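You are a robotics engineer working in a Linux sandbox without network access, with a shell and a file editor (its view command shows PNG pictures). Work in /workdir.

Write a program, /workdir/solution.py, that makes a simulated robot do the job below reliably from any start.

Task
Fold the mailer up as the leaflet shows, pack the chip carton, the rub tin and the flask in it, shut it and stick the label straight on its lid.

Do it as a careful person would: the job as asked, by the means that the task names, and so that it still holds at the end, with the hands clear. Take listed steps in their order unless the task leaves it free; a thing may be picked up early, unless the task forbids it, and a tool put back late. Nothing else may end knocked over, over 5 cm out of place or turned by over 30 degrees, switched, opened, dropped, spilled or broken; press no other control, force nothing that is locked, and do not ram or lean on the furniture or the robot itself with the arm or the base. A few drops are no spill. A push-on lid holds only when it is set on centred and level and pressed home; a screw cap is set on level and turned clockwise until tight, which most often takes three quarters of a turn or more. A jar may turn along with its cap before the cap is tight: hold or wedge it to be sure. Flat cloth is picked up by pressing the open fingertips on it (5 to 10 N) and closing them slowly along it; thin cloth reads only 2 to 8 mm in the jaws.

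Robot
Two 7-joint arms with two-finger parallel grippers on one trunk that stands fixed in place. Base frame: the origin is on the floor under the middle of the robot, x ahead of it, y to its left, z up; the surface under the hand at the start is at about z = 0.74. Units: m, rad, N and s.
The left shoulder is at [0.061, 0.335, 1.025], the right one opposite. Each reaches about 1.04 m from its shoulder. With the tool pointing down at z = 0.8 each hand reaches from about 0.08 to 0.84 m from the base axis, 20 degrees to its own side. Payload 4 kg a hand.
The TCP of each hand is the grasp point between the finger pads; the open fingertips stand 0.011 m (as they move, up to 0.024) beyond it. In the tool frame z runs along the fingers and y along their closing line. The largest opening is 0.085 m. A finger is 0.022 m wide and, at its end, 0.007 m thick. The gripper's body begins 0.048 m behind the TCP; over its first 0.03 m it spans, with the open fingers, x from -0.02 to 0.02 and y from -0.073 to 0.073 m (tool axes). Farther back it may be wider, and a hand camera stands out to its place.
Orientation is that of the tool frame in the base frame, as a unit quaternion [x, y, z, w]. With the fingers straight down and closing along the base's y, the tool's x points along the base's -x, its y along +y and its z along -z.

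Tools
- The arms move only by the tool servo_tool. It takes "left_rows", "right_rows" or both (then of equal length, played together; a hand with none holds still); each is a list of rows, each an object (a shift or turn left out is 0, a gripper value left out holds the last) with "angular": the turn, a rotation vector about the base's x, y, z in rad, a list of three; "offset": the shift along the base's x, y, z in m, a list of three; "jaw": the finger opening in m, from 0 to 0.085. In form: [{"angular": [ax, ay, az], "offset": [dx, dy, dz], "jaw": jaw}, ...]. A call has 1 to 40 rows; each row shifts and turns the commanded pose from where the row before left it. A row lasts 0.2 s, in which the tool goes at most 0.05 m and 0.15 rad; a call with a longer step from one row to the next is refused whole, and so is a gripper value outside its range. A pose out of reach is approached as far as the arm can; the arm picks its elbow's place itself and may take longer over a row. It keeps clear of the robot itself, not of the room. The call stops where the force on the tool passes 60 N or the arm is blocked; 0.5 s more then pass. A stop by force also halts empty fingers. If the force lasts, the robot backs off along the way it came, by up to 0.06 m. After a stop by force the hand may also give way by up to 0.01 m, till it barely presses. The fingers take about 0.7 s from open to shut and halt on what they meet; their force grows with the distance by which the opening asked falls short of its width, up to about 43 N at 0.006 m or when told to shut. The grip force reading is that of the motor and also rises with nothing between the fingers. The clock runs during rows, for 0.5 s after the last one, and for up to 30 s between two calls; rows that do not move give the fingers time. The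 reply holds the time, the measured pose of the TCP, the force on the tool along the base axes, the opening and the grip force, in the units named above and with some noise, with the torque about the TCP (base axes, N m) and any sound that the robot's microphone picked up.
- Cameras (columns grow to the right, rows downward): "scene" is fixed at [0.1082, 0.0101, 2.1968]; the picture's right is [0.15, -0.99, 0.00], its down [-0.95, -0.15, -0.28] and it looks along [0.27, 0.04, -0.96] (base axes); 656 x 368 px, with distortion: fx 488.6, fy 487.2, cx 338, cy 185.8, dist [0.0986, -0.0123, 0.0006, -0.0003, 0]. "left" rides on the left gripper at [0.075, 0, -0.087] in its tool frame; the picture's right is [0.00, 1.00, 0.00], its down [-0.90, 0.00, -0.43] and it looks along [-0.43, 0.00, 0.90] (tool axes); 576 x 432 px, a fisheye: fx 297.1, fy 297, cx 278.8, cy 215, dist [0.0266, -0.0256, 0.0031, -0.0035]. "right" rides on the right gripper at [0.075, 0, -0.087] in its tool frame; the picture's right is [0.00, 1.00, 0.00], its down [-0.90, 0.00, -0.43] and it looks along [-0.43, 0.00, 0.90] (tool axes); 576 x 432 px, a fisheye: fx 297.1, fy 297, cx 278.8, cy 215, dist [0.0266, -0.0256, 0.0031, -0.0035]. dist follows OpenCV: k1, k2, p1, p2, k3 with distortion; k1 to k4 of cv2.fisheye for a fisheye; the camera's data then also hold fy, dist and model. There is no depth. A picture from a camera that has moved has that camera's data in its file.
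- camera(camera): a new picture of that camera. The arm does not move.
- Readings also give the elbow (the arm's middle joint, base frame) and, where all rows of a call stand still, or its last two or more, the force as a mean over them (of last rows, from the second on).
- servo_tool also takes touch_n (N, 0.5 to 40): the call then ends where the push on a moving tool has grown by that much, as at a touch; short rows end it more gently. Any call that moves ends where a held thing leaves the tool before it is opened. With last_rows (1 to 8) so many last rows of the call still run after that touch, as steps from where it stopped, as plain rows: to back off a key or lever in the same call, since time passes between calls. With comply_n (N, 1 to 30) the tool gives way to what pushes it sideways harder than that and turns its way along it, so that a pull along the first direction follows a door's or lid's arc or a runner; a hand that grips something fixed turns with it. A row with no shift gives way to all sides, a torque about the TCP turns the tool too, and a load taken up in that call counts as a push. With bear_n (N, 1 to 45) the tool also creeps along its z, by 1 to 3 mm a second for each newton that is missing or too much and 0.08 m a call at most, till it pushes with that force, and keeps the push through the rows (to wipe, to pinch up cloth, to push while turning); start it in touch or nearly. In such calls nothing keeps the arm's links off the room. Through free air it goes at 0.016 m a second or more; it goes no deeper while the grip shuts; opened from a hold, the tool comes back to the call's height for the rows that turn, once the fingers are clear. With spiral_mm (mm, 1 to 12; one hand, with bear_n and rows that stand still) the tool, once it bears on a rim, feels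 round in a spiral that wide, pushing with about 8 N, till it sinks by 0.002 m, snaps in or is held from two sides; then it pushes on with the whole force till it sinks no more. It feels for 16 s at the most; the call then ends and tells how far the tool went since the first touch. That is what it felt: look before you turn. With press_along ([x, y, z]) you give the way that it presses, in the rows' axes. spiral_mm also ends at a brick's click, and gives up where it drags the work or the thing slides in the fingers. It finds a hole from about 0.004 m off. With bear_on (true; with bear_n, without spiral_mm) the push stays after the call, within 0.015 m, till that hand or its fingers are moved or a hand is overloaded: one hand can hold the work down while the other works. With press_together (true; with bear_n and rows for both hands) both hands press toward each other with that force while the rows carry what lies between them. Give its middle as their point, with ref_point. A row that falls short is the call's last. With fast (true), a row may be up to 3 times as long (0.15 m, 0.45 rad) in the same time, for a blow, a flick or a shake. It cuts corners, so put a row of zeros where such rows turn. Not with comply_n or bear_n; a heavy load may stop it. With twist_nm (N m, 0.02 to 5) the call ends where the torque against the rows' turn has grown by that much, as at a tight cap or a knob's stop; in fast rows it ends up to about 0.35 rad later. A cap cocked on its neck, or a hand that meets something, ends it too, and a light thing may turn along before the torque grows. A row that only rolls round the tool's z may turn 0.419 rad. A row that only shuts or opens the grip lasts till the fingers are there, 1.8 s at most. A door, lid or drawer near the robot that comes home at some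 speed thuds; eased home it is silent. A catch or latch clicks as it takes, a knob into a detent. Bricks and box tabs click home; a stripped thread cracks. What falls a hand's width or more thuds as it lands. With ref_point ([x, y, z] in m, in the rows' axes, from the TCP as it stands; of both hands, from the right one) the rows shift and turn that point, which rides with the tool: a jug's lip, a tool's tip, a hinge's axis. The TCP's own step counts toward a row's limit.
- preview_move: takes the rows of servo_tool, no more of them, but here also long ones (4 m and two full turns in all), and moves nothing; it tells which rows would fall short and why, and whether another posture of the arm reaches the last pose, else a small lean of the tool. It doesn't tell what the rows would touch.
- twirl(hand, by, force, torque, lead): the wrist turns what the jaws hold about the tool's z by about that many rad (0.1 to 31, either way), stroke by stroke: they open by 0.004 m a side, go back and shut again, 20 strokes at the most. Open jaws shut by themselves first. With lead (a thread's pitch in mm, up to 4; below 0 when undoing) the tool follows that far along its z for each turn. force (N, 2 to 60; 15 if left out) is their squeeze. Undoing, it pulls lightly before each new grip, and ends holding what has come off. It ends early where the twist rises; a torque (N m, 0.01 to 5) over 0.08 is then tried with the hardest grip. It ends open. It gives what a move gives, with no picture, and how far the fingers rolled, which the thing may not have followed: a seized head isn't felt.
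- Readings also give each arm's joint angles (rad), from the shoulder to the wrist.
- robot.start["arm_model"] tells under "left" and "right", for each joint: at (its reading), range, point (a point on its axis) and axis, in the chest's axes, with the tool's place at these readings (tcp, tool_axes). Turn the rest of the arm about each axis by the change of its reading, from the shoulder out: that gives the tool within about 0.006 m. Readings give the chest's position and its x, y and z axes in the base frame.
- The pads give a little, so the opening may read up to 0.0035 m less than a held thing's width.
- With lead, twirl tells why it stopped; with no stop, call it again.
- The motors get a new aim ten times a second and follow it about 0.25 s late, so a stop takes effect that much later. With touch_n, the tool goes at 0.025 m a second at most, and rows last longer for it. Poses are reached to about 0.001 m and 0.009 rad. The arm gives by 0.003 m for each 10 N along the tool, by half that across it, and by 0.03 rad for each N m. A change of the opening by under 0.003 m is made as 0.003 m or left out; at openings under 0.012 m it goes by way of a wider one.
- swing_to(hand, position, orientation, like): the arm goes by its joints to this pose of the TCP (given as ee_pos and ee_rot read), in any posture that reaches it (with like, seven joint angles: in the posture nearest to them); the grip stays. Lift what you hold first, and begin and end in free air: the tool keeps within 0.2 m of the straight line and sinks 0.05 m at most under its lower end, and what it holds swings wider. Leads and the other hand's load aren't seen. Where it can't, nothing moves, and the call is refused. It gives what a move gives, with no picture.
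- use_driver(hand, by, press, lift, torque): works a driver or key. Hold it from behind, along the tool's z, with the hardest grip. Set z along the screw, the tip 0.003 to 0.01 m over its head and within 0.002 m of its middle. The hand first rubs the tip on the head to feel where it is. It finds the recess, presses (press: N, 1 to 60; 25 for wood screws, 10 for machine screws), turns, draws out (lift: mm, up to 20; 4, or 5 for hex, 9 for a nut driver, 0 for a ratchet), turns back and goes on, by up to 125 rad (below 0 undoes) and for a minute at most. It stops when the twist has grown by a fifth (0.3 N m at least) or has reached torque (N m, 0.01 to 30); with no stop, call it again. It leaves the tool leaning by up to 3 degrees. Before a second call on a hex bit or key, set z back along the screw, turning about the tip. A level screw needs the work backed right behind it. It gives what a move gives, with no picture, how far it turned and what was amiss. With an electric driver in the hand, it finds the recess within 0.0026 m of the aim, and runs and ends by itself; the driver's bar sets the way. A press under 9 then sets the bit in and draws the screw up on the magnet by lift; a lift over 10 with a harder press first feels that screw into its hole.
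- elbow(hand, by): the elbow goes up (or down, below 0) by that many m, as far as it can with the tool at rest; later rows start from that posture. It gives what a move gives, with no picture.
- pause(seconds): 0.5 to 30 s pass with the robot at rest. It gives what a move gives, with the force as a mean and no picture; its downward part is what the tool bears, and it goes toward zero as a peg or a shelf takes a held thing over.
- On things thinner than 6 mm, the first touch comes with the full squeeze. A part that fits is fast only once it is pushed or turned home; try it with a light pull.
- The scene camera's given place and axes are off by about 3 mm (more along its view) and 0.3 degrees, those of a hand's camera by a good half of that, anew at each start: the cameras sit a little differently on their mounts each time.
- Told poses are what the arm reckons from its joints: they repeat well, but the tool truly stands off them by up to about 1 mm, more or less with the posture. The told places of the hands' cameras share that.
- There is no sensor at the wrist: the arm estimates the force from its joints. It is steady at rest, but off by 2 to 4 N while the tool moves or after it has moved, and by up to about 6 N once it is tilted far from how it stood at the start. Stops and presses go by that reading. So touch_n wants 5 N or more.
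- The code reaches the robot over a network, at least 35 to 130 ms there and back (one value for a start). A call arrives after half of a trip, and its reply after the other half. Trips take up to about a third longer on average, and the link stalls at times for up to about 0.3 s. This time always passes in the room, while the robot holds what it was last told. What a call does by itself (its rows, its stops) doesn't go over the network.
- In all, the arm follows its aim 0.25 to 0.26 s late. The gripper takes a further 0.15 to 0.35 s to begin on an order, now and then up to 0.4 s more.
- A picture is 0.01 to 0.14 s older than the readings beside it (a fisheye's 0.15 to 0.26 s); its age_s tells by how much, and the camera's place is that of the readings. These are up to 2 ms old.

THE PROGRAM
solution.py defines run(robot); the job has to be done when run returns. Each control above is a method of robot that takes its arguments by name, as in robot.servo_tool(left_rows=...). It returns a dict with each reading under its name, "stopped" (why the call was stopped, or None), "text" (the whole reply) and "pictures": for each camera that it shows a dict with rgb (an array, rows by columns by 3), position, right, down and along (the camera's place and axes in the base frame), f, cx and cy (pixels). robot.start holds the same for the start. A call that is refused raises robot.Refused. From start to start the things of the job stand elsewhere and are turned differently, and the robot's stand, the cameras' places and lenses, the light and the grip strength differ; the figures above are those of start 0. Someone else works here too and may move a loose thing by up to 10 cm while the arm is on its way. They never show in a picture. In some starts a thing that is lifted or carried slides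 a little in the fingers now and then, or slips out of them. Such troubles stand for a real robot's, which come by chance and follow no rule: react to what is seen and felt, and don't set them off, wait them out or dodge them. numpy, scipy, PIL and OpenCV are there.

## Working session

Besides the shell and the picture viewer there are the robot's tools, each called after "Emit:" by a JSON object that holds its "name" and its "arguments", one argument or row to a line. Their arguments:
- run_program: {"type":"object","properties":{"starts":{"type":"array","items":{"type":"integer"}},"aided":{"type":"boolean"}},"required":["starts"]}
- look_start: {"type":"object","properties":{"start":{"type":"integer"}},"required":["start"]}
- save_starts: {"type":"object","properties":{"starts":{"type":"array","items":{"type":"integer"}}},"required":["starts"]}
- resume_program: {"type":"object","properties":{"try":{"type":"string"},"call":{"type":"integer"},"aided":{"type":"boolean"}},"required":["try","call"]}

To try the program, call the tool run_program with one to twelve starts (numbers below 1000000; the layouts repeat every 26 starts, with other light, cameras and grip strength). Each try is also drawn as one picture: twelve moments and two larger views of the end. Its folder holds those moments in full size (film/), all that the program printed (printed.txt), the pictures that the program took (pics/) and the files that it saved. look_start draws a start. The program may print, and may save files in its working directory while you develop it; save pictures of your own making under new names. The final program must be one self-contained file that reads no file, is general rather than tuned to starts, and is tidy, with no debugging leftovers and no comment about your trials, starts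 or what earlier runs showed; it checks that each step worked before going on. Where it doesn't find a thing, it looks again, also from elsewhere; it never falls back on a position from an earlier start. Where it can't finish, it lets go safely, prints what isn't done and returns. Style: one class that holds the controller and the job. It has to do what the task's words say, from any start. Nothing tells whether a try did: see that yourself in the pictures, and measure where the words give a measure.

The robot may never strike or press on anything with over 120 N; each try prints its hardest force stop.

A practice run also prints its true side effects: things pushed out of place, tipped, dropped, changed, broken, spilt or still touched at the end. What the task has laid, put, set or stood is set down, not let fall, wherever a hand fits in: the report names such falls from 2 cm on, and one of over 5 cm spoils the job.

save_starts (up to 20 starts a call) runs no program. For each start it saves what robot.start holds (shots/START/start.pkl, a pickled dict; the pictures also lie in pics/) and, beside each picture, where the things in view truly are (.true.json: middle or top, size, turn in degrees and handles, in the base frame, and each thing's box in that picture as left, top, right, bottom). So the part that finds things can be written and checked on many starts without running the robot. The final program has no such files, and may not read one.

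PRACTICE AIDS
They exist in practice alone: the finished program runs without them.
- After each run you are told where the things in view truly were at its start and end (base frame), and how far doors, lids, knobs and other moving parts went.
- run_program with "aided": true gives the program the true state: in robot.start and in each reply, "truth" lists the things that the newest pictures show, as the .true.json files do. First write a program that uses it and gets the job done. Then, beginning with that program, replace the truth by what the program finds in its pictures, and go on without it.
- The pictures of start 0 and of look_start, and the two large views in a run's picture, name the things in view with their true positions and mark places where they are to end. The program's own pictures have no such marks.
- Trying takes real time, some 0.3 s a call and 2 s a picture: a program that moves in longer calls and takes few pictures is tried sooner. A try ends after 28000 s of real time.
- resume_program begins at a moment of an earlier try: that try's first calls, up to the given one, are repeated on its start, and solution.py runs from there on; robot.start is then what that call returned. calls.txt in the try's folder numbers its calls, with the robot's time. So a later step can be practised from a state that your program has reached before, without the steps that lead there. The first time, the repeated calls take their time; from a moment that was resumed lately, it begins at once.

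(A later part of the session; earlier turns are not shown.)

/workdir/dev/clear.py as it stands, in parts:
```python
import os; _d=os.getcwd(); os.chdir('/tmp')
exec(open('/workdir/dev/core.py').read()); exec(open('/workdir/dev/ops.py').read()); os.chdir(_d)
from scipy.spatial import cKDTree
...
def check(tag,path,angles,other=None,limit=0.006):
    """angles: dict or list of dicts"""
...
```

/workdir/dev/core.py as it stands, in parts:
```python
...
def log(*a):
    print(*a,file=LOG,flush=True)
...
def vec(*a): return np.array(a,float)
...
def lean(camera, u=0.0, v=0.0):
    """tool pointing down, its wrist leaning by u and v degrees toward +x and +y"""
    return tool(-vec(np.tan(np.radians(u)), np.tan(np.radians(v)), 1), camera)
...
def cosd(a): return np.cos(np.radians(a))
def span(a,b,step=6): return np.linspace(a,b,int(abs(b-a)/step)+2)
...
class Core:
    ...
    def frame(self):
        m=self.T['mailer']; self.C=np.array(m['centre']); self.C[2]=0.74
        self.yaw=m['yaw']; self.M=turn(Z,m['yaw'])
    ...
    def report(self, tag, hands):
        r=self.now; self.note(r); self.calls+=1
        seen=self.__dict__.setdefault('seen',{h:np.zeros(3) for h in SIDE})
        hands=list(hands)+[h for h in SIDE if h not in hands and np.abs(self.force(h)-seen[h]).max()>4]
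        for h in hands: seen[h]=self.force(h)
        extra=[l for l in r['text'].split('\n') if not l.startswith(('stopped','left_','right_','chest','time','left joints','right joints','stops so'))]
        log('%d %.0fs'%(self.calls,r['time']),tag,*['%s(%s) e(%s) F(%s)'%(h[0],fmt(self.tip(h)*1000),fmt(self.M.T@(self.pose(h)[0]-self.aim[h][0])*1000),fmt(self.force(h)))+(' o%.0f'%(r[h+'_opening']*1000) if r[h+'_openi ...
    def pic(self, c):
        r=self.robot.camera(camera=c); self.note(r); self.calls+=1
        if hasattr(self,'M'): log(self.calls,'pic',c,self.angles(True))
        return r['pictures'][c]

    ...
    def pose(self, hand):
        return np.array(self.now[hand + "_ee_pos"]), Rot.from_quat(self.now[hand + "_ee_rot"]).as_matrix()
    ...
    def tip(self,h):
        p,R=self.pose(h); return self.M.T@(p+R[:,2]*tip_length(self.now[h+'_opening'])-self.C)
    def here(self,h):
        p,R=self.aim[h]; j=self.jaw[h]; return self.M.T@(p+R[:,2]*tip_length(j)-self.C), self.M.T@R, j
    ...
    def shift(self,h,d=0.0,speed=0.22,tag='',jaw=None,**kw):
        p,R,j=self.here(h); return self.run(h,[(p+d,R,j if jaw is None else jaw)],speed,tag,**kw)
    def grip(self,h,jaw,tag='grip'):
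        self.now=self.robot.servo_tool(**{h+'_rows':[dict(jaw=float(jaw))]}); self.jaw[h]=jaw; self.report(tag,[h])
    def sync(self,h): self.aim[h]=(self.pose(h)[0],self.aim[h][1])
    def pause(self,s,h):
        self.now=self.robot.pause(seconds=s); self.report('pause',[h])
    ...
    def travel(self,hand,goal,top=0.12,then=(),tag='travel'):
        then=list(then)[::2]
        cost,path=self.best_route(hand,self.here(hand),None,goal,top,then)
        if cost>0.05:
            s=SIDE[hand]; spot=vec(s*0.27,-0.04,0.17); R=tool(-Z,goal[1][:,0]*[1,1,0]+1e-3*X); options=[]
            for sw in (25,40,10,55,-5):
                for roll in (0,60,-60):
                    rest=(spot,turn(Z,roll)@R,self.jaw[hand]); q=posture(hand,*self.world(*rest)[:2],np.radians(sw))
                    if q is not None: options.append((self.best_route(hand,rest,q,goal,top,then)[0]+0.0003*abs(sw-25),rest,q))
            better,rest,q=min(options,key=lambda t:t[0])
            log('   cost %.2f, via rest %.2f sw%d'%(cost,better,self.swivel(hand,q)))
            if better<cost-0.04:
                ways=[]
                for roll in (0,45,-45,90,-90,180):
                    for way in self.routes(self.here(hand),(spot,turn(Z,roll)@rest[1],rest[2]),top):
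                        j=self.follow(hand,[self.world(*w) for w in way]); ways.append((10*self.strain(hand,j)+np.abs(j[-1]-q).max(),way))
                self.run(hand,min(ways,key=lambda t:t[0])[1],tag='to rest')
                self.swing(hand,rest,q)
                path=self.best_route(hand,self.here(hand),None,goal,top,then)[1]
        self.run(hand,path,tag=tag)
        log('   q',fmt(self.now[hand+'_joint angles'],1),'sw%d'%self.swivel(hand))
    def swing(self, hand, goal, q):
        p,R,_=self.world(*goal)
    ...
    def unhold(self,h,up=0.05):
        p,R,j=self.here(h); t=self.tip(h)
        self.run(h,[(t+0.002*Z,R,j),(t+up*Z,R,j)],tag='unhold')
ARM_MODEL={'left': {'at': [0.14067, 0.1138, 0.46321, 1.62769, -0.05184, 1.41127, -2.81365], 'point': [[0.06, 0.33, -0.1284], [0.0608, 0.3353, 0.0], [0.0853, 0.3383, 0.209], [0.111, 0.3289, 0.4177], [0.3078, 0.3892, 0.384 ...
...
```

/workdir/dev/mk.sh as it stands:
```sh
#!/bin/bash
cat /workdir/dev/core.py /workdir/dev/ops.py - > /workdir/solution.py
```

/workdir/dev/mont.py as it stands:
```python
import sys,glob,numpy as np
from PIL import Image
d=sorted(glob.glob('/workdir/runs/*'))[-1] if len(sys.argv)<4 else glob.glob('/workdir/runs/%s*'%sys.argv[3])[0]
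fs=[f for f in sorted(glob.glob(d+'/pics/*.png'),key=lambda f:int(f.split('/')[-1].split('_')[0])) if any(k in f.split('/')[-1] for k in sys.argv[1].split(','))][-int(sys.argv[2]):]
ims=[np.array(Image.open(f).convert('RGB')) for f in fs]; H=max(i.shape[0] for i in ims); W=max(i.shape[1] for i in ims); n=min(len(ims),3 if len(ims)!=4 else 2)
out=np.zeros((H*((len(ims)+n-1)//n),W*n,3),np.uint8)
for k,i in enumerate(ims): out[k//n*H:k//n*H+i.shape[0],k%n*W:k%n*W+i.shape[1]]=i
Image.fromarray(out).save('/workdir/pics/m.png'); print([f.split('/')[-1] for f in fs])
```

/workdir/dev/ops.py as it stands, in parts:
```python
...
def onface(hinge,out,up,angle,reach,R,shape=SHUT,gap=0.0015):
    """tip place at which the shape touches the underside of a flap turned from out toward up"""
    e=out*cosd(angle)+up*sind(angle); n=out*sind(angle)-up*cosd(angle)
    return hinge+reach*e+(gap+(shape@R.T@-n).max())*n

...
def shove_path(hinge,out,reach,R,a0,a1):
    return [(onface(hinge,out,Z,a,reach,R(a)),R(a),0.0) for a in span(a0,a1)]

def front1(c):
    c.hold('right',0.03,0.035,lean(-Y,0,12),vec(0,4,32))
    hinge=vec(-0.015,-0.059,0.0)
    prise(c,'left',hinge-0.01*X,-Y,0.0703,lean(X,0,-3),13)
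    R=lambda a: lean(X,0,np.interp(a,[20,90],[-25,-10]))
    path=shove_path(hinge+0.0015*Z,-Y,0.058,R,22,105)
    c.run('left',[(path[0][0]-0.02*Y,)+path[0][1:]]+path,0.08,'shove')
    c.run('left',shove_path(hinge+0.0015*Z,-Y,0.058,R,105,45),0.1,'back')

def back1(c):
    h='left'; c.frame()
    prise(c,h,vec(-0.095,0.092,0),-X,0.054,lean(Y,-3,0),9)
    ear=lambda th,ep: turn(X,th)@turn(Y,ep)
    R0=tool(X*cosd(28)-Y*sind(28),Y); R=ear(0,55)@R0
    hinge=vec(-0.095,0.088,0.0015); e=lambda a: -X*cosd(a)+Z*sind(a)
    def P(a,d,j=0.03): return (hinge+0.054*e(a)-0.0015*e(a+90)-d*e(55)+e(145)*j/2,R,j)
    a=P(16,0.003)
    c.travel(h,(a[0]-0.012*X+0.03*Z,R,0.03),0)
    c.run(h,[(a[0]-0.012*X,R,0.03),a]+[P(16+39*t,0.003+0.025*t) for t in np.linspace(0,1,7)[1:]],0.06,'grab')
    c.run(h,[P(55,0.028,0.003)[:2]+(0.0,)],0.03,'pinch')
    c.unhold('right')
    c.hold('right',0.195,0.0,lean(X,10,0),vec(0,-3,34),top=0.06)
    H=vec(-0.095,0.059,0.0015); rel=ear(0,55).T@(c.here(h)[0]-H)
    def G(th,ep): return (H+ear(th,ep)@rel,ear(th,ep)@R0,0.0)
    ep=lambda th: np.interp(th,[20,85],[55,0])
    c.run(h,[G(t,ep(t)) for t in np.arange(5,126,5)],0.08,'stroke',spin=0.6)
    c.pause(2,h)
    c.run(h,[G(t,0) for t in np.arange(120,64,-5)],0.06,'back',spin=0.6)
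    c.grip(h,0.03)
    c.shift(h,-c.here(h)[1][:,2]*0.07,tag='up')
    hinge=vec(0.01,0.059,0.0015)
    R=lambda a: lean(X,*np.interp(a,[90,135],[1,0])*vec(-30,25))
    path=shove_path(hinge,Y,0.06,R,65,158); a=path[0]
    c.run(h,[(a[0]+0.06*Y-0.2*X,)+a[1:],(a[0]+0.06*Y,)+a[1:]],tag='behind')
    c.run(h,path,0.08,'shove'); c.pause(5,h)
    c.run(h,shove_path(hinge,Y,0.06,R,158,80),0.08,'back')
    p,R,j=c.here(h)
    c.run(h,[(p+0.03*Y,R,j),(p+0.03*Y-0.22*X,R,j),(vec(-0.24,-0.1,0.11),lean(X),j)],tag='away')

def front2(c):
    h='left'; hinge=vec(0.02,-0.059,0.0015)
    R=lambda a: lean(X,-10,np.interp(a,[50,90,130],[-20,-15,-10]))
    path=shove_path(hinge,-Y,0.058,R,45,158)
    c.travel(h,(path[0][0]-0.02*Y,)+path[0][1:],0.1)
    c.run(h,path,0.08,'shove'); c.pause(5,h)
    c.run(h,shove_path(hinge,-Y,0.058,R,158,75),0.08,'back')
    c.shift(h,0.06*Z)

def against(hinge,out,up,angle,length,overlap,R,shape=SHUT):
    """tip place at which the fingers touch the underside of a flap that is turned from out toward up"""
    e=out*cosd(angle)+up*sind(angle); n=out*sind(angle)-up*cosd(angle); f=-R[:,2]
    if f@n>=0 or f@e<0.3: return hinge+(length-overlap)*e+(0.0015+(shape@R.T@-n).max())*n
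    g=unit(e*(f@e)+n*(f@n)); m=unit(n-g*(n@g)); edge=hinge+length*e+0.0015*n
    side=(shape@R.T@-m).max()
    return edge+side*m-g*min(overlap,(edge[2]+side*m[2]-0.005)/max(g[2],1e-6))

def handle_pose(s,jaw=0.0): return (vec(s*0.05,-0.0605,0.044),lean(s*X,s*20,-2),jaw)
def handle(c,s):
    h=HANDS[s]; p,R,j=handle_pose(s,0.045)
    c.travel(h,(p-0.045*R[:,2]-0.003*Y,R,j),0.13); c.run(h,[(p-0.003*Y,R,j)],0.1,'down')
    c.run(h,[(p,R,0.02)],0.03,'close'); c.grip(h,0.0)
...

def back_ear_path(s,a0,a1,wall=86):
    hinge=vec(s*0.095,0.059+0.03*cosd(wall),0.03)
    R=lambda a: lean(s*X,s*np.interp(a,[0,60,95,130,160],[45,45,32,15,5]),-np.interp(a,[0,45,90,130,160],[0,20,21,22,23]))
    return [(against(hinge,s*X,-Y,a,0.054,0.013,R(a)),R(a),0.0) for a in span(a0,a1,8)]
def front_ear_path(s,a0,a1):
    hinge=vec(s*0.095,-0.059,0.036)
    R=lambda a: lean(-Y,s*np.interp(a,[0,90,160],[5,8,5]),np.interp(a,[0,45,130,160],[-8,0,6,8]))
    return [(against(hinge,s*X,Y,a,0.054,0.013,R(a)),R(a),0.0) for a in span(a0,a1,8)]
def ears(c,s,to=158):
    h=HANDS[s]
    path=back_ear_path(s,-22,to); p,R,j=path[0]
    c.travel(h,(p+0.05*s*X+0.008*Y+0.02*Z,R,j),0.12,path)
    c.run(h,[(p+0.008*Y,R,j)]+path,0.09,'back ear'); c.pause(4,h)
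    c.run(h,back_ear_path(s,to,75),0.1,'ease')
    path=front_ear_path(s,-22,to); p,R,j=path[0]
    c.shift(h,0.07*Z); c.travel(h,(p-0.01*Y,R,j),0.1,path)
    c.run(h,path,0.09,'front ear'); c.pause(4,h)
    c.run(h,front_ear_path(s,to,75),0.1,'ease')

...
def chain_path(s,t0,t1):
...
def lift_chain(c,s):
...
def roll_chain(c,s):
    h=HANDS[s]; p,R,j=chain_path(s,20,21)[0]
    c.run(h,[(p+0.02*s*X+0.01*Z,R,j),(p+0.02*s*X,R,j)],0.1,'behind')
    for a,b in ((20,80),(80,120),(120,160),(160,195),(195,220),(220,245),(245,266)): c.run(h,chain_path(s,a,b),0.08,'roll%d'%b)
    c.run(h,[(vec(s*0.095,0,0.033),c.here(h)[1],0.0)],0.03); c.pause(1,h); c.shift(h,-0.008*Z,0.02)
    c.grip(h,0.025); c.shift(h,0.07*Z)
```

```bash
cd /workdir; python - <<'E'
s=open('dev/ops.py').read()
s=s.replace('''    path=shove_path(hinge,Y,0.06,R,65,158); a=path[0]''','''    path=shove_path(hinge,Y,0.06,R,65,160); a=path[0]''')
s=s.replace('''    c.run(h,path,0.08,'shove'); c.pause(5,h)
    c.run(h,shove_path(hinge,Y,0.06,R,158,80),0.08,'back')''','''    c.run(h,path,0.08,'shove'); c.pause(5,h); c.pause(5,h)
    c.run(h,shove_path(hinge,Y,0.06,R,160,80),0.08,'back')''')
s=s.replace('''    h='left'; hinge=vec(0.02,-0.059,0.0015)''','''    h='left'; hinge=vec(0.02,-0.059,0.0015); c.pic('scene'); c.frame()''')
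s=s.replace("path=shove_path(hinge,-Y,0.058,R,45,158)","path=shove_path(hinge,-Y,0.06,R,35,160)")
s=s.replace('''    c.run(h,path,0.08,'shove'); c.pause(5,h)
    c.run(h,shove_path(hinge,-Y,0.058,R,158,75),0.08,'back')''','''    c.run(h,path,0.08,'shove'); c.pause(5,h); c.pause(5,h)
    c.run(h,shove_path(hinge,-Y,0.06,R,160,80),0.08,'back')''')
s=s.replace('''def back_ear_path(s,a0,a1,wall=86):
    hinge=vec(s*0.095,0.059+0.03*cosd(wall),0.03)
    R=lambda a: lean(s*X,s*np.interp(a,[0,60,95,130,160],[45,45,32,15,5]),-np.interp(a,[0,45,90,130,160],[0,20,21,22,23]))
    return [(against(hinge,s*X,-Y,a,0.054,0.013,R(a)),R(a),0.0) for a in span(a0,a1,8)]''','''def back_ear_path(s,a0,a1):
    hinge=lambda a: vec(s*0.095,0.059,np.interp(a,[60,110],[0.015,0.03]))
    R=lambda a: lean(s*X,s*np.interp(a,[0,30,60,95,130,160],[40,42,45,32,15,5]),-np.interp(a,[-5,25,55,90,130,160],[-12,3,20,21,22,23]))
    return [(against(hinge(a),s*X,-Y,a,0.054,0.013,R(a)),R(a),0.0) for a in span(a0,a1,8)]''')
s=s.replace("path=back_ear_path(s,-22,to)","path=back_ear_path(s,-55,to)").replace("path=front_ear_path(s,-22,to)","path=front_ear_path(s,-55,to)")
s=s.replace("c.travel(h,(p+0.05*s*X+0.008*Y+0.02*Z,R,j),0.12,path)\n    c.run(h,[(p+0.008*Y,R,j)]+path","c.travel(h,(p+0.06*s*X+0.02*Y+0.03*Z,R,j),0.12,path)\n    c.run(h,[(p+0.02*Y,R,j)]+path")
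open('dev/ops.py','w').write(s)
E
cat > /tmp/t.py <<'E'
exec(open('/workdir/dev/clear.py').read())
s=-1; A=span(-55,158,8)
check('back ear',back_ear_path(s,-55,158),[{'back':90,'front':90,'left back ear':a,'left front ear':-30} for a in A],handle_pose(1))
check('front ear',front_ear_path(s,-55,158),[{'back':90,'front':90,'left front ear':a,'left back ear':88} for a in A],handle_pose(1))
E
python /tmp/t.py
dev/mk.sh <<'E'
def run(robot):
    c=Core(robot); c.pic('scene'); c.frame(); c.jaw['right']=0.085; h='left'; c.jaw[h]=0
    hinge=vec(0.01,0.059,0.0015)
    R=lambda a: lean(X,*np.interp(a,[90,135],[1,0])*vec(-30,25))
    c.run(h,shove_path(hinge,Y,0.06,R,65,160),0.08,'shove'); c.pause(5,h); c.pause(5,h)
    c.run(h,shove_path(hinge,Y,0.06,R,160,80),0.08,'back')
    p,R,j=c.here(h)
    c.run(h,[(p+0.03*Y,R,j),(p+0.03*Y-0.22*X,R,j),(vec(-0.24,-0.1,0.11),lean(X),j)],tag='away')
    front2(c); c.unhold('right'); c.travel('left',(vec(-0.22,-0.02,0.16),lean(-X),0.0),0.12); c.pic('scene'); c.frame()
    handle(c,1); c.pic('scene'); c.frame()
    ears(c,-1); c.shift('left',0.08*Z); c.pic('left'); c.pic('scene'); c.frame(); lift_chain(c,-1); roll_chain(c,-1); c.pic('left'); c.pic('scene')
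E
```

```text
back ear 28 f2/left back ear -0@16(0-24); link/left back ear 4@0(0-8); f2/left outer 3@14(8-15); f1/left outer 5@11(9-14); f1/left back ear -0@19(13-27); f2/table 6@14(13-14)
front ear 28 f1/left front ear 0@0(0-27); f2/left front ear -0@7(3-27); box/lid 5@23(22-24); box/left wing 5@23(22-24)
```

Emit:
{"name": "resume_program", "arguments": {
  "try": "028_start17",
  "call": 31,
  "aided": true
}}

```text
start 17: the program ran to its end; ended at 225 s after 58 calls; force stops 0; side effects: wm box front is still touched; picture: runs/036_start17/film.png
truly, at the start (base frame, m): mailer middle [0.435, 0.029, 0.741], turned -86.0 degrees; chip carton middle [0.531, 0.374, 0.748], turned 33.0 degrees; mailer inside top [0.439, 0.03, 0.743], turned -86.0 degrees; rub tin middle [0.609, 0.51, 0.748], turned 135.0 degrees; flask middle [0.698, 0.334, 0.748], turned 78.0 degrees; label middle [0.462, -0.363, 0.815], turned -58.0 degrees; mailer left inner wall middle [0.419, 0.24, 0.741], turned to 0.0 degrees (shut 90.0, open 0.0); mailer left wall top middle [0.421, 0.202, 0.741], turned to 0.0 degrees (shut 90.0, open 0.0); mailer left outer wall middle [0.424, 0.163, 0.741], turned to -0.0 degrees (shut 90.0, open 0.0); mailer left back ear middle [0.518, 0.158, 0.741], turned to 0.0 degrees (shut 90.0, open 0.0); mailer right outer wall middle [0.445, -0.104, 0.741], turned to -0.0 degrees (shut 90.0, open 0.0); mailer right wall top middle [0.448, -0.143, 0.741], turned to 0.0 degrees (shut 90.0, open 0.0); mailer right inner wall middle [0.451, -0.181, 0.741], turned to 0.0 degrees (shut 90.0, open 0.0); mailer right back ear middle [0.537, -0.085, 0.741], turned to 0.0 degrees (shut 90.0, open 0.0); mailer left front ear middle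 [0.333, 0.143, 0.741], turned to -0.0 degrees (shut 90.0, open 0.0); mailer right front ear middle [0.351, -0.099, 0.741], turned to -0.0 degrees (shut 90.0, open 0.0)
truly, at the end (base frame, m): mailer middle [0.439, 0.028, 0.742], turned -88.0 degrees; chip carton middle [0.531, 0.374, 0.748], turned 33.0 degrees; mailer inside top [0.443, 0.028, 0.743], turned -88.0 degrees; rub tin middle [0.609, 0.51, 0.748], turned 135.0 degrees; flask middle [0.698, 0.334, 0.748], turned 78.0 degrees; label middle [0.462, -0.363, 0.815], turned -58.0 degrees; mailer left wall top middle [0.436, 0.123, 0.814], turned to 72.6 degrees (shut 90.0, open 0.0); mailer front wall middle [0.379, 0.026, 0.777], turned to 88.2 degrees (shut 90.0, open 0.0); mailer right front ear middle [0.372, -0.093, 0.775], turned to -24.7 degrees (shut 90.0, open 0.0); mailer left inner wall middle [0.436, 0.119, 0.78], turned to 106.5 degrees (shut 90.0, open 0.0); mailer left lid wing middle [0.509, 0.144, 0.869], turned to 1.1 degrees (shut 90.0, open 0.0); mailer left outer wall middle [0.436, 0.126, 0.777], turned to 89.8 degrees (shut 90.0, open 0.0); mailer left front ear middle [0.402, 0.122, 0.777], turned to 89.6 degrees (shut 90.0, open 0.0); mailer left back ear middle [0.473, 0.124, 0.779], turned to 89.5 degrees (shut 90.0, open 0.0); mailer right outer wall middle [0.443, -0.106, 0.742], turned to 0.2 degrees (shut 90.0, open 0.0); mailer lid middle [0.513, 0.031, 0.869], turned to 0.6 degrees (shut 90.0, open 0.0)
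truly, parts that move: mailer left inner wall turns from 90 (shut) to 0 (open) degrees: 0 at the start, 0 to 110.3 on the way, 106.5 at the end; mailer left wall top turns from 90 (shut) to 0 (open) degrees: 0 at the start, -0.1 to 80.5 on the way, 72.6 at the end; mailer left outer wall turns from 90 (shut) to 0 (open) degrees: -0 at the start, -0 to 90.4 on the way, 89.8 at the end; mailer left back ear turns from 90 (shut) to 0 (open) degrees: 0 at the start, -45.4 to 147.3 on the way, 89.5 at the end; mailer right outer wall turns from 90 (shut) to 0 (open) degrees: -0 at the start, -1 to 0.3 on the way, 0.2 at the end; mailer right wall top turns from 90 (shut) to 0 (open) degrees: 0 at the start, -0.8 to 0 on the way, -0.5 at the end; mailer right inner wall turns from 90 (shut) to 0 (open) degrees: 0 at the start, -0.1 to 1 on the way, 0.5 at the end; mailer right back ear turns from 90 (shut) to 0 (open) degrees: 0 at the start, -45.1 to 0.2 on the way, -21.6 at the end
```

```bash
cd /workdir; dev/L | cut -c1-200
```

```text
/workdir/runs/036_start17
1 pic scene bw=63 fw=42
2 78s shove l(9,15,41) e(-1,11,15) F(-6,10,21) r(193,2,4) e(-0,-0,0) F(-1,-2,31) o86  | bw=142 rbe=-8
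3 83s pause l(9,10,33) e(-1,6,7) F(-3,6,10)  | bw=150 lbe=-36 rbe=-34
4 89s pause l(9,9,31) e(-1,4,5) F(-3,5,6)  | bw=152 lbe=-45 rbe=-45
5 93s back l(11,82,58) e(1,-0,-0) F(-0,1,0)  | bw=91 lbe=-15 rbe=-22
6 96s away l(-239,-100,110) e(1,0,0) F(-1,1,-2)  | 
7 pic scene bw=91 fw=42 lbe=-15? rbe=-22
8 100s travel l(21,-137,23) e(1,0,-0) F(-0,-0,2)  | 
   q 1.6,0.6,0.6,2.3,1.3,-0.1,-0.9 sw-18
9 105s shove l(22,-9,39) e(2,-4,13) F(-7,-14,29)  | fw=144 lfe=-10 rfe=-10 M(0,4,0) y0 t0
10 111s pause l(22,-4,32) e(2,0,6) F(-2,-4,13)  | fw=152 lfe=-41 rfe=-41 M(0,4,0) y0 t0
11 116s pause l(22,-3,31) e(2,1,4) F(-1,-2,10)  | fw=154 lfe=-49 rfe=-49 M(0,4,0) y0 t0
12 120s back l(22,-82,59) e(2,0,1) F(-1,1,1)  | fw=91 lfe=-25 rfe=-25 M(0,4,1) y0 t0
13 121s  l(21,-82,119) e(1,-0,0) F(1,1,-1)  | M(0,4,1) y0 t0
14 122s unhold r(194,-1,40) e(1,-4,-14) F(-0,-1,-0) o85  | M(0,3,0) y-1 t0
15 128s travel l(-219,-18,160) e(1,2,0) F(1,0,-2)  | M(0,3,0) y-1 t0
   q 0.4,0.3,0.2,2.0,-0.1,0.9,-1.8 sw-1
16 pic scene bw=89 fw=91 lbe=-15? lfe=-25 rbe=-22 rfe=-25 M(0,3,0) y-1 t0
17 130s travel r(66,-68,72) e(1,-3,-14) F(0,-1,1) o45  | 
   q 1.0,0.5,0.6,2.1,-1.1,0.7,-1.0 sw-17
18 131s down r(51,-67,30) e(1,-3,-14) F(-0,0,2) o45  | 
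19 132s close r(51,-63,29) e(1,-3,-15) F(-0,-1,0) o20  | 
20 134s grip r(51,-63,29) e(1,-3,-14) F(-0,-0,0) o3 g28  | fw=88 M(1,-4,1) y0 t0
21 pic scene bw=88 fw=88 lbe=-15? lfe=-25? rbe=-22 rfe=-25 M(1,-4,1) y0 t0
   cost 0.43, via rest 0.00 sw25
22 137s to rest l(-269,-39,170) e(1,0,0) F(1,1,-2)  | bw=87
23 141s swing l(-270,-40,170) e(0,-0,-0) F(-1,0,-3)  | bw=84
24 144s travel l(-168,136,45) e(0,0,-0) F(-1,3,3)  | 
   q -0.6,1.3,-1.1,1.4,0.4,1.0,-1.9 sw58
25 151s back ear l(-62,31,30) e(-0,0,0) F(0,-1,1)  | bw=81 lbe=147
26 156s pause l(-62,32,30) e(-0,0,-0) F(1,-1,1)  | 
27 159s ease l(-118,23,20) e(-0,1,0) F(-1,2,3)  | bw=79 lbe=86
28 160s  l(-118,22,89) e(-0,-1,0) F(-1,2,2)  | 
29 168s travel l(-103,-113,36) e(1,-1,0) F(1,1,0)  | 
   q -0.2,1.0,-1.3,2.4,1.4,1.0,1.0 sw56
30 174s front ear l(-62,-29,37) e(1,0,0) F(-2,3,-2)  | lfe=154
31 179s pause l(-62,-29,36) e(1,0,0) F(-1,3,-2)  | 
32 182s ease l(-120,-24,36) e(0,-0,-0) F(2,2,-2)  | lfe=89
33 183s  l(-120,-23,117) e(0,1,1) F(-1,1,-1)  | 
34 pic left bw=80 fw=88 lbe=85 lfe=89 rbe=-22? rfe=-25
35 pic scene bw=80 fw=88 lbe=85 lfe=89 rbe=-22? rfe=-25
   cost 0.16, via rest 0.00 sw25
36 186s to rest l(-270,-41,170) e(-0,-1,0) F(1,-1,-3)  | 
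37 188s swing l(-270,-40,171) e(0,0,1) F(-0,-1,-2)  | 
38 190s travel l(-257,-0,5) e(0,-0,-1) F(0,1,-1)  | 
   q -0.3,0.7,-0.6,2.2,1.0,0.4,2.0 sw23
39 191s press l(-251,0,1) e(-3,0,2) F(-6,1,5)  | 
40 194s prise l(-241,1,30) e(-3,1,0) F(-7,2,1) r(53,-60,30) e(4,-4,-14) F(4,-3,2) o3 g28  | liw=12 lwt=12 M(3,-0,1) y0 t0
41 196s prise l(-224,0,60) e(-1,0,0) F(-5,2,0)  | liw=15 low=10 lwt=23
42 198s prise l(-193,-0,96) e(-1,0,0) F(-3,1,-2)  | low=26 lwt=29
43 200s off l(-255,-0,58) e(0,-0,0) F(-0,2,2)  | liw=4 low=8 lwt=11
44 202s behind l(-265,-0,8) e(0,-0,-0) F(-0,2,2) o12 r(50,-60,29) e(1,-3,-14) F(0,-2,1) o3 g28  | 
45 205s roll80 l(-167,-0,88) e(-1,-0,0) F(-3,1,1) o20  | liw=11 low=51 lwt=23
46 207s roll120 l(-112,-1,89) e(-0,-1,1) F(-3,2,1) o36  | lbe=90 liw=8 low=90 lwt=20
47 210s roll160 l(-101,0,82) e(1,0,2) F(-3,-0,5) o44  | liw=15 lwt=44
48 212s roll195 l(-89,1,70) e(1,0,3) F(-1,1,6) o30  | lbe=95 liw=19 lwt=77
49 214s roll220 l(-84,1,58) e(-0,1,5) F(-2,1,11) o38 g6  | bw=82 liw=52 lwt=80
50 216s roll245 l(-87,0,38) e(0,1,2) F(-1,2,3) o31 g2  | lbe=90 liw=80 lwt=77
51 218s roll266 l(-93,-0,35) e(1,-0,2) F(2,0,4) o16 g6  | liw=92
52 219s  l(-96,-0,34) e(-1,-0,1) F(-0,1,3) o9 g15  | liw=110 lwt=70
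53 221s pause l(-96,-0,34) e(-1,-0,1) F(-0,1,4) o9 g16  | 
54 222s  l(-96,0,33) e(-1,0,8) F(-3,-3,18) o10 g17  | liw=107 lwt=73
55 223s grip l(-96,0,33) e(-1,-0,8) F(1,1,-2) o26  | 
56 224s  l(-95,-0,96) e(-0,-0,0) F(-0,1,-2) o26  | 
57 pic left bw=83 fw=88 lbe=90 lfe=90 liw=106 low=90 lwt=73 rbe=-22? rfe=-25
58 pic scene bw=83 fw=88 lbe=90 lfe=90 liw=106 low=90 lwt=73 rbe=-22? rfe=-25
```

```bash
cd /workdir; cat runs/036_start17/calls.txt | sed -n '76,90p' | tr '\n' ';'; dev/mk.sh <<'E'
def run(robot):
    c=Core(robot); c.pic('scene'); c.frame(); c.jaw['right']=0.0; h='left'; s=-1
    R=c.here(h)[1]
    def T(): log([l for l in c.now['text'].split('\n') if not l.startswith(('left_','right_','chest'))],[k for k in c.now if not k.startswith(('left_','right_','chest'))])
    c.run(h,chain_path(s,245,266),0.08); T()
    c.run(h,[(vec(s*0.095,0,0.033),c.here(h)[1],0.0)],0.03); T(); c.pause(1,h); T()
    c.grip(h,0.025); T(); c.shift(h,0.05*Z); c.grip(h,0)
    R=c.here(h)[1]
    c.run(h,[(vec(s*0.095,-0.01,0.08),R,0),(vec(s*0.095,-0.01,0.066),R,0)],0.03); T(); c.shift(h,-0.008*Z,0.03); T(); c.pause(3,h); T(); c.shift(h,0.04*Z);T(); c.pic('left')
E
```

```text
76 205.1 s servo_tool;77 207.3 s servo_tool;78 209.9 s servo_tool;79 212.4 s servo_tool;80 214.2 s servo_tool;81 216.2 s servo_tool;82 217.8 s servo_tool;83 219.1 s servo_tool;84 220.7 s pause;85 221.8 s servo_tool;86 223.4 s servo_tool;87 224.4 s servo_tool;88 224.6 s camera;89 224.7 s camera;
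```

Emit:
{"name": "resume_program", "arguments": {
  "try": "036_start17",
  "call": 81,
  "aided": true
}}

```text
start 17: the program ran to its end; ended at 232 s after 12 calls; force stops 0; side effects: wm box front is still touched; picture: runs/037_start17/film.png
truly, at the start (base frame, m): mailer middle [0.435, 0.029, 0.741], turned -86.0 degrees; chip carton middle [0.531, 0.374, 0.748], turned 33.0 degrees; mailer inside top [0.439, 0.03, 0.743], turned -86.0 degrees; rub tin middle [0.609, 0.51, 0.748], turned 135.0 degrees; flask middle [0.698, 0.334, 0.748], turned 78.0 degrees; label middle [0.462, -0.363, 0.815], turned -58.0 degrees; mailer left inner wall middle [0.419, 0.24, 0.741], turned to 0.0 degrees (shut 90.0, open 0.0); mailer left wall top middle [0.421, 0.202, 0.741], turned to 0.0 degrees (shut 90.0, open 0.0); mailer left outer wall middle [0.424, 0.163, 0.741], turned to -0.0 degrees (shut 90.0, open 0.0); mailer left back ear middle [0.518, 0.158, 0.741], turned to 0.0 degrees (shut 90.0, open 0.0); mailer right outer wall middle [0.445, -0.104, 0.741], turned to -0.0 degrees (shut 90.0, open 0.0); mailer right wall top middle [0.448, -0.143, 0.741], turned to 0.0 degrees (shut 90.0, open 0.0); mailer right inner wall middle [0.451, -0.181, 0.741], turned to 0.0 degrees (shut 90.0, open 0.0); mailer right back ear middle [0.537, -0.085, 0.741], turned to 0.0 degrees (shut 90.0, open 0.0); mailer left front ear middle [0.333, 0.143, 0.741], turned to -0.0 degrees (shut 90.0, open 0.0); mailer right front ear middle [0.351, -0.099, 0.741], turned to -0.0 degrees (shut 90.0, open 0.0)
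truly, at the end (base frame, m): mailer middle [0.439, 0.028, 0.742], turned -88.0 degrees; chip carton middle [0.531, 0.374, 0.748], turned 33.0 degrees; mailer inside top [0.443, 0.028, 0.743], turned -88.0 degrees; rub tin middle [0.609, 0.51, 0.748], turned 135.0 degrees; flask middle [0.698, 0.334, 0.748], turned 78.0 degrees; label middle [0.462, -0.363, 0.815], turned -58.0 degrees; mailer left inner wall middle [0.435, 0.136, 0.814], turned to 59.2 degrees (shut 90.0, open 0.0); mailer front wall middle [0.379, 0.026, 0.777], turned to 88.2 degrees (shut 90.0, open 0.0); mailer right front ear middle [0.372, -0.093, 0.775], turned to -24.7 degrees (shut 90.0, open 0.0); mailer left wall top middle [0.434, 0.17, 0.8], turned to 51.8 degrees (shut 90.0, open 0.0); mailer left front ear middle [0.402, 0.122, 0.776], turned to 89.3 degrees (shut 90.0, open 0.0); mailer left lid wing middle [0.506, 0.144, 0.869], turned to 1.1 degrees (shut 90.0, open 0.0); mailer left outer wall middle [0.435, 0.149, 0.769], turned to 51.2 degrees (shut 90.0, open 0.0); mailer left back ear middle [0.472, 0.126, 0.778], turned to 85.6 degrees (shut 90.0, open 0.0); mailer right outer wall middle [0.444, -0.106, 0.742], turned to 0.2 degrees (shut 90.0, open 0.0); mailer lid middle [0.51, 0.031, 0.869], turned to 0.6 degrees (shut 90.0, open 0.0)
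truly, parts that move: mailer left inner wall turns from 90 (shut) to 0 (open) degrees: 0 at the start, 0 to 110.1 on the way, 59.2 at the end; mailer left wall top turns from 90 (shut) to 0 (open) degrees: 0 at the start, 0 to 92.3 on the way, 51.8 at the end; mailer left outer wall turns from 90 (shut) to 0 (open) degrees: -0 at the start, -0 to 90.4 on the way, 51.2 at the end; mailer left back ear turns from 90 (shut) to 0 (open) degrees: 0 at the start, -45.4 to 147.3 on the way, 85.6 at the end; mailer right outer wall turns from 90 (shut) to 0 (open) degrees: -0 at the start, -0 to 0.2 on the way, 0.2 at the end; mailer right wall top turns from 90 (shut) to 0 (open) degrees: 0 at the start, -0.8 to 0 on the way, -0.5 at the end; mailer right inner wall turns from 90 (shut) to 0 (open) degrees: 0 at the start, 0 to 0.9 on the way, 0.5 at the end; mailer right back ear turns from 90 (shut) to 0 (open) degrees: 0 at the start, -45.1 to 0.2 on the way, -21.6 at the end
```

```bash
cd /workdir; dev/L | cut -c1-300;  python dev/mont.py left 1
```

```text
/workdir/runs/037_start17
1 pic scene bw=83 fw=88 lbe=89 lfe=90 liw=80 low=89 lwt=77 rfe=-25
2 218s  l(-93,-0,33) e(1,-0,-0) F(2,2,1) o17 g8  | liw=92
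['time: 218.0', "left joints allow a turn about the tool's z of: [1.571, -6.283]"] ['stopped', 'text', 'time', "left joints allow a turn about the tool's z of", 'truth', 'pictures']
3 219s  l(-96,0,33) e(-1,0,-0) F(-0,1,4) o9 g26  | liw=110 lwt=70
['time: 219.3', "left joints allow a turn about the tool's z of: [1.571, -6.283]"] ['stopped', 'text', 'time', "left joints allow a turn about the tool's z of", 'truth', 'pictures']
4 221s pause l(-96,0,33) e(-1,0,-0) F(-0,1,4) o9 g26  | 
['time: 220.9'] ['stopped', 'text', 'time', 'truth', 'pictures']
5 223s grip l(-96,-0,33) e(-1,-0,-0) F(1,1,-2) o25  | 
['time: 222.6', "left joints allow a turn about the tool's z of: [1.571, -6.283]"] ['stopped', 'text', 'time', "left joints allow a turn about the tool's z of", 'truth', 'pictures']
6 224s  l(-95,-0,82) e(-0,-0,-2) F(0,0,-2) o25  | 
7 225s grip l(-95,-1,81) e(-0,-1,-2) F(0,1,-2)  | 
8 227s  l(-92,-10,74) e(3,0,8) F(-1,-1,21)  | liw=65 lwt=84
['time: 226.6', "left joints allow a turn about the tool's z of: [1.571, -6.283]"] ['stopped', 'text', 'time', "left joints allow a turn about the tool's z of", 'truth', 'pictures']
9 228s  l(-91,-10,73) e(4,0,15) F(-2,-2,35)  | lwt=87
['time: 227.6', "left joints allow a turn about the tool's z of: [1.571, -6.283]"] ['stopped', 'text', 'time', "left joints allow a turn about the tool's z of", 'truth', 'pictures']
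10 231s pause l(-90,-9,73) e(5,0,15) F(-0,-2,34)  | liw=68 lwt=92
['time: 231.2'] ['stopped', 'text', 'time', 'truth', 'pictures']
11 232s  l(-96,-11,96) e(-1,-1,-2) F(0,2,-2)  | lbe=86 liw=59 low=51 lwt=52
['time: 232.1', "left joints allow a turn about the tool's z of: [1.571, -6.283]"] ['stopped', 'text', 'time', "left joints allow a turn about the tool's z of", 'truth', 'pictures']
12 pic left bw=84 fw=88 lbe=86? lfe=89 liw=59 low=51 lwt=52 rfe=-25
['122_left.png']
```

```bash
cd /workdir; python - <<'E'
s=open('dev/ops.py').read()
s=s.replace('''def front1(c):''','''def overfold(c,h,hinge,out,R,a0,goal=161):
    c.run(h,shove_path(hinge,out,0.06,R,a0,158),0.08,'shove'); a=158; marks=np.arange(130,181)
    for _ in range(12):
        heights=[onface(hinge,out,Z,m,0.06,R(m))[2] for m in marks]
        now=np.interp(-c.tip(h)[2],-np.array(heights),marks); log('   at %.1f'%now)
        if now>goal-1: break
        if a-now<10 and a<goal+9:
            a=min(goal+9,a+max(1.5,11-(a-now))); c.run(h,shove_path(hinge,out,0.06,R,a,a),0.03,'more')
        else: c.pause(1,h)
    c.run(h,shove_path(hinge,out,0.06,R,goal+2,goal+2),0.03,'less'); c.pause(2,h)
    c.run(h,shove_path(hinge,out,0.06,R,goal,84),0.08,'back')

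def front1(c):''')
s=s.replace('''    c.run(h,path,0.08,'shove'); c.pause(5,h); c.pause(5,h)
    c.run(h,shove_path(hinge,Y,0.06,R,160,80),0.08,'back')''','''    overfold(c,h,hinge,Y,R,65)''')
s=s.replace('''    c.run(h,path,0.08,'shove'); c.pause(5,h); c.pause(5,h)
    c.run(h,shove_path(hinge,-Y,0.06,R,160,80),0.08,'back')''','''    overfold(c,h,hinge,-Y,R,35)''')
s=s.replace('''    c.run(h,[(vec(s*0.095,0,0.033),c.here(h)[1],0.0)],0.03); c.pause(1,h); c.shift(h,-0.008*Z,0.02)
''','''    c.run(h,[(vec(s*0.095,0,0.033),c.here(h)[1],0.008)],0.03); c.pause(1,h)
    for _ in range(3): c.shift(h,-0.007*Z,0.02)
''')
open('dev/ops.py','w').write(s)
s=open('dev/core.py').read()
s=s.replace('''        self.run(hand,path,tag=tag)
''','''        self.run(hand,path,tag=tag)
        if np.linalg.norm(self.pose(hand)[0]-self.aim[hand][0])>0.003: self.sync(hand)
''')
s=s.replace("(t+up*Z,R,j)],tag='unhold')","(t+up*Z,R,j)],tag='unhold'); self.sync(h)")
s=s.replace("if not l.startswith(('stopped','left_','right_','chest','time','left joints','right joints','stops so'))]","if not l.startswith(('stopped','left_','right_','chest','time','left joints','right joints','stops so'))]+[k+str(r[k]) for k in r if 'sound' in k]")
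open('dev/core.py','w').write(s)
E
dev/mk.sh <<'E'
def run(robot):
    c=Core(robot); c.pic('scene'); c.frame(); c.jaw['right']=0.085; h='left'; c.jaw[h]=0
    hinge=vec(0.01,0.059,0.0015)
    R=lambda a: lean(X,*np.interp(a,[90,135],[1,0])*vec(-30,25))
    overfold(c,h,hinge,Y,R,65)
    p,R,j=c.here(h)
    c.run(h,[(p+0.03*Y,R,j),(p+0.03*Y-0.22*X,R,j),(vec(-0.24,-0.1,0.11),lean(X),j)],tag='away')
    front2(c); c.unhold('right'); c.travel('left',(vec(-0.22,-0.02,0.16),lean(-X),0.0),0.12); c.pic('scene'); c.frame()
    handle(c,1); c.pic('scene'); c.frame()
    ears(c,-1); c.shift('left',0.08*Z); c.pic('left'); c.pic('scene'); c.frame(); lift_chain(c,-1); roll_chain(c,-1); c.pic('left'); c.pic('scene')
E
```

```text
(no output)
```

Emit:
{"name": "resume_program", "arguments": {
  "try": "028_start17",
  "call": 31,
  "aided": true
}}

```text
start 17: the program ran to its end; ended at 229 s after 74 calls; force stops 0; side effects: wm box front is still touched; picture: runs/038_start17/film.png
truly, at the start (base frame, m): mailer middle [0.435, 0.029, 0.741], turned -86.0 degrees; chip carton middle [0.531, 0.374, 0.748], turned 33.0 degrees; mailer inside top [0.439, 0.03, 0.743], turned -86.0 degrees; rub tin middle [0.609, 0.51, 0.748], turned 135.0 degrees; flask middle [0.698, 0.334, 0.748], turned 78.0 degrees; label middle [0.462, -0.363, 0.815], turned -58.0 degrees; mailer left inner wall middle [0.419, 0.24, 0.741], turned to 0.0 degrees (shut 90.0, open 0.0); mailer left wall top middle [0.421, 0.202, 0.741], turned to 0.0 degrees (shut 90.0, open 0.0); mailer left outer wall middle [0.424, 0.163, 0.741], turned to -0.0 degrees (shut 90.0, open 0.0); mailer left back ear middle [0.518, 0.158, 0.741], turned to 0.0 degrees (shut 90.0, open 0.0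); mailer right outer wall middle [0.445, -0.104, 0.741], turned to -0.0 degrees (shut 90.0, open 0.0); mailer right wall top middle [0.448, -0.143, 0.741], turned to 0.0 degrees (shut 90.0, open 0.0); mailer right inner wall middle [0.451, -0.181, 0.741], turned to 0.0 degrees (shut 90.0, open 0.0); mailer right back ear middle [0.537, -0.085, 0.741], turned to 0.0 degrees (shut 90.0, open 0.0); mailer left front ear middle [0.333, 0.143, 0.741], turned to -0.0 degrees (shut 90.0, open 0.0); mailer right front ear middle [0.351, -0.099, 0.741], turned to -0.0 degrees (shut 90.0, open 0.0)
truly, at the end (base frame, m): mailer middle [0.445, 0.029, 0.742], turned -88.0 degrees; chip carton middle [0.531, 0.374, 0.748], turned 33.0 degrees; mailer inside top [0.449, 0.029, 0.743], turned -88.0 degrees; rub tin middle [0.609, 0.51, 0.748], turned 135.0 degrees; flask middle [0.698, 0.334, 0.748], turned 78.0 degrees; label middle [0.462, -0.363, 0.815], turned -58.0 degrees; mailer left wall top middle [0.442, 0.124, 0.814], turned to 71.5 degrees (shut 90.0, open 0.0); mailer front wall middle [0.385, 0.027, 0.777], turned to 88.2 degrees (shut 90.0, open 0.0); mailer left inner wall middle [0.442, 0.117, 0.78], turned to 102.8 degrees (shut 90.0, open 0.0); mailer right front ear middle [0.375, -0.091, 0.775], turned to -32.5 degrees (shut 90.0, open 0.0); mailer left outer wall middle [0.442, 0.127, 0.777], turned to 89.5 degrees (shut 90.0, open 0.0); mailer left front ear middle [0.408, 0.123, 0.776], turned to 89.5 degrees (shut 90.0, open 0.0); mailer left lid wing middle [0.51, 0.144, 0.87], turned to 1.1 degrees (shut 90.0, open 0.0); mailer right outer wall middle [0.45, -0.105, 0.742], turned to 0.2 degrees (shut 90.0, open 0.0); mailer lid middle [0.514, 0.031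, 0.87], turned to 0.6 degrees (shut 90.0, open 0.0); mailer back wall middle [0.507, 0.031, 0.777], turned to 85.2 degrees (shut 90.0, open 0.0)
truly, parts that move: mailer left inner wall turns from 90 (shut) to 0 (open) degrees: 0 at the start, 0 to 102.9 on the way, 102.8 at the end; mailer left wall top turns from 90 (shut) to 0 (open) degrees: 0 at the start, 0 to 94.8 on the way, 71.5 at the end; mailer left outer wall turns from 90 (shut) to 0 (open) degrees: -0 at the start, -0 to 90.4 on the way, 89.5 at the end; mailer left back ear turns from 90 (shut) to 0 (open) degrees: 0 at the start, -70.3 to 147.5 on the way, 89.5 at the end; mailer right outer wall turns from 90 (shut) to 0 (open) degrees: -0 at the start, -0 to 0.2 on the way, 0.2 at the end; mailer right wall top turns from 90 (shut) to 0 (open) degrees: 0 at the start, -0.8 to 0 on the way, -0.5 at the end; mailer right inner wall turns from 90 (shut) to 0 (open) degrees: 0 at the start, 0 to 0.9 on the way, 0.5 at the end; mailer right back ear turns from 90 (shut) to 0 (open) degrees: 0 at the start, -70.3 to 0.2 on the way, -35.6 at the end
```

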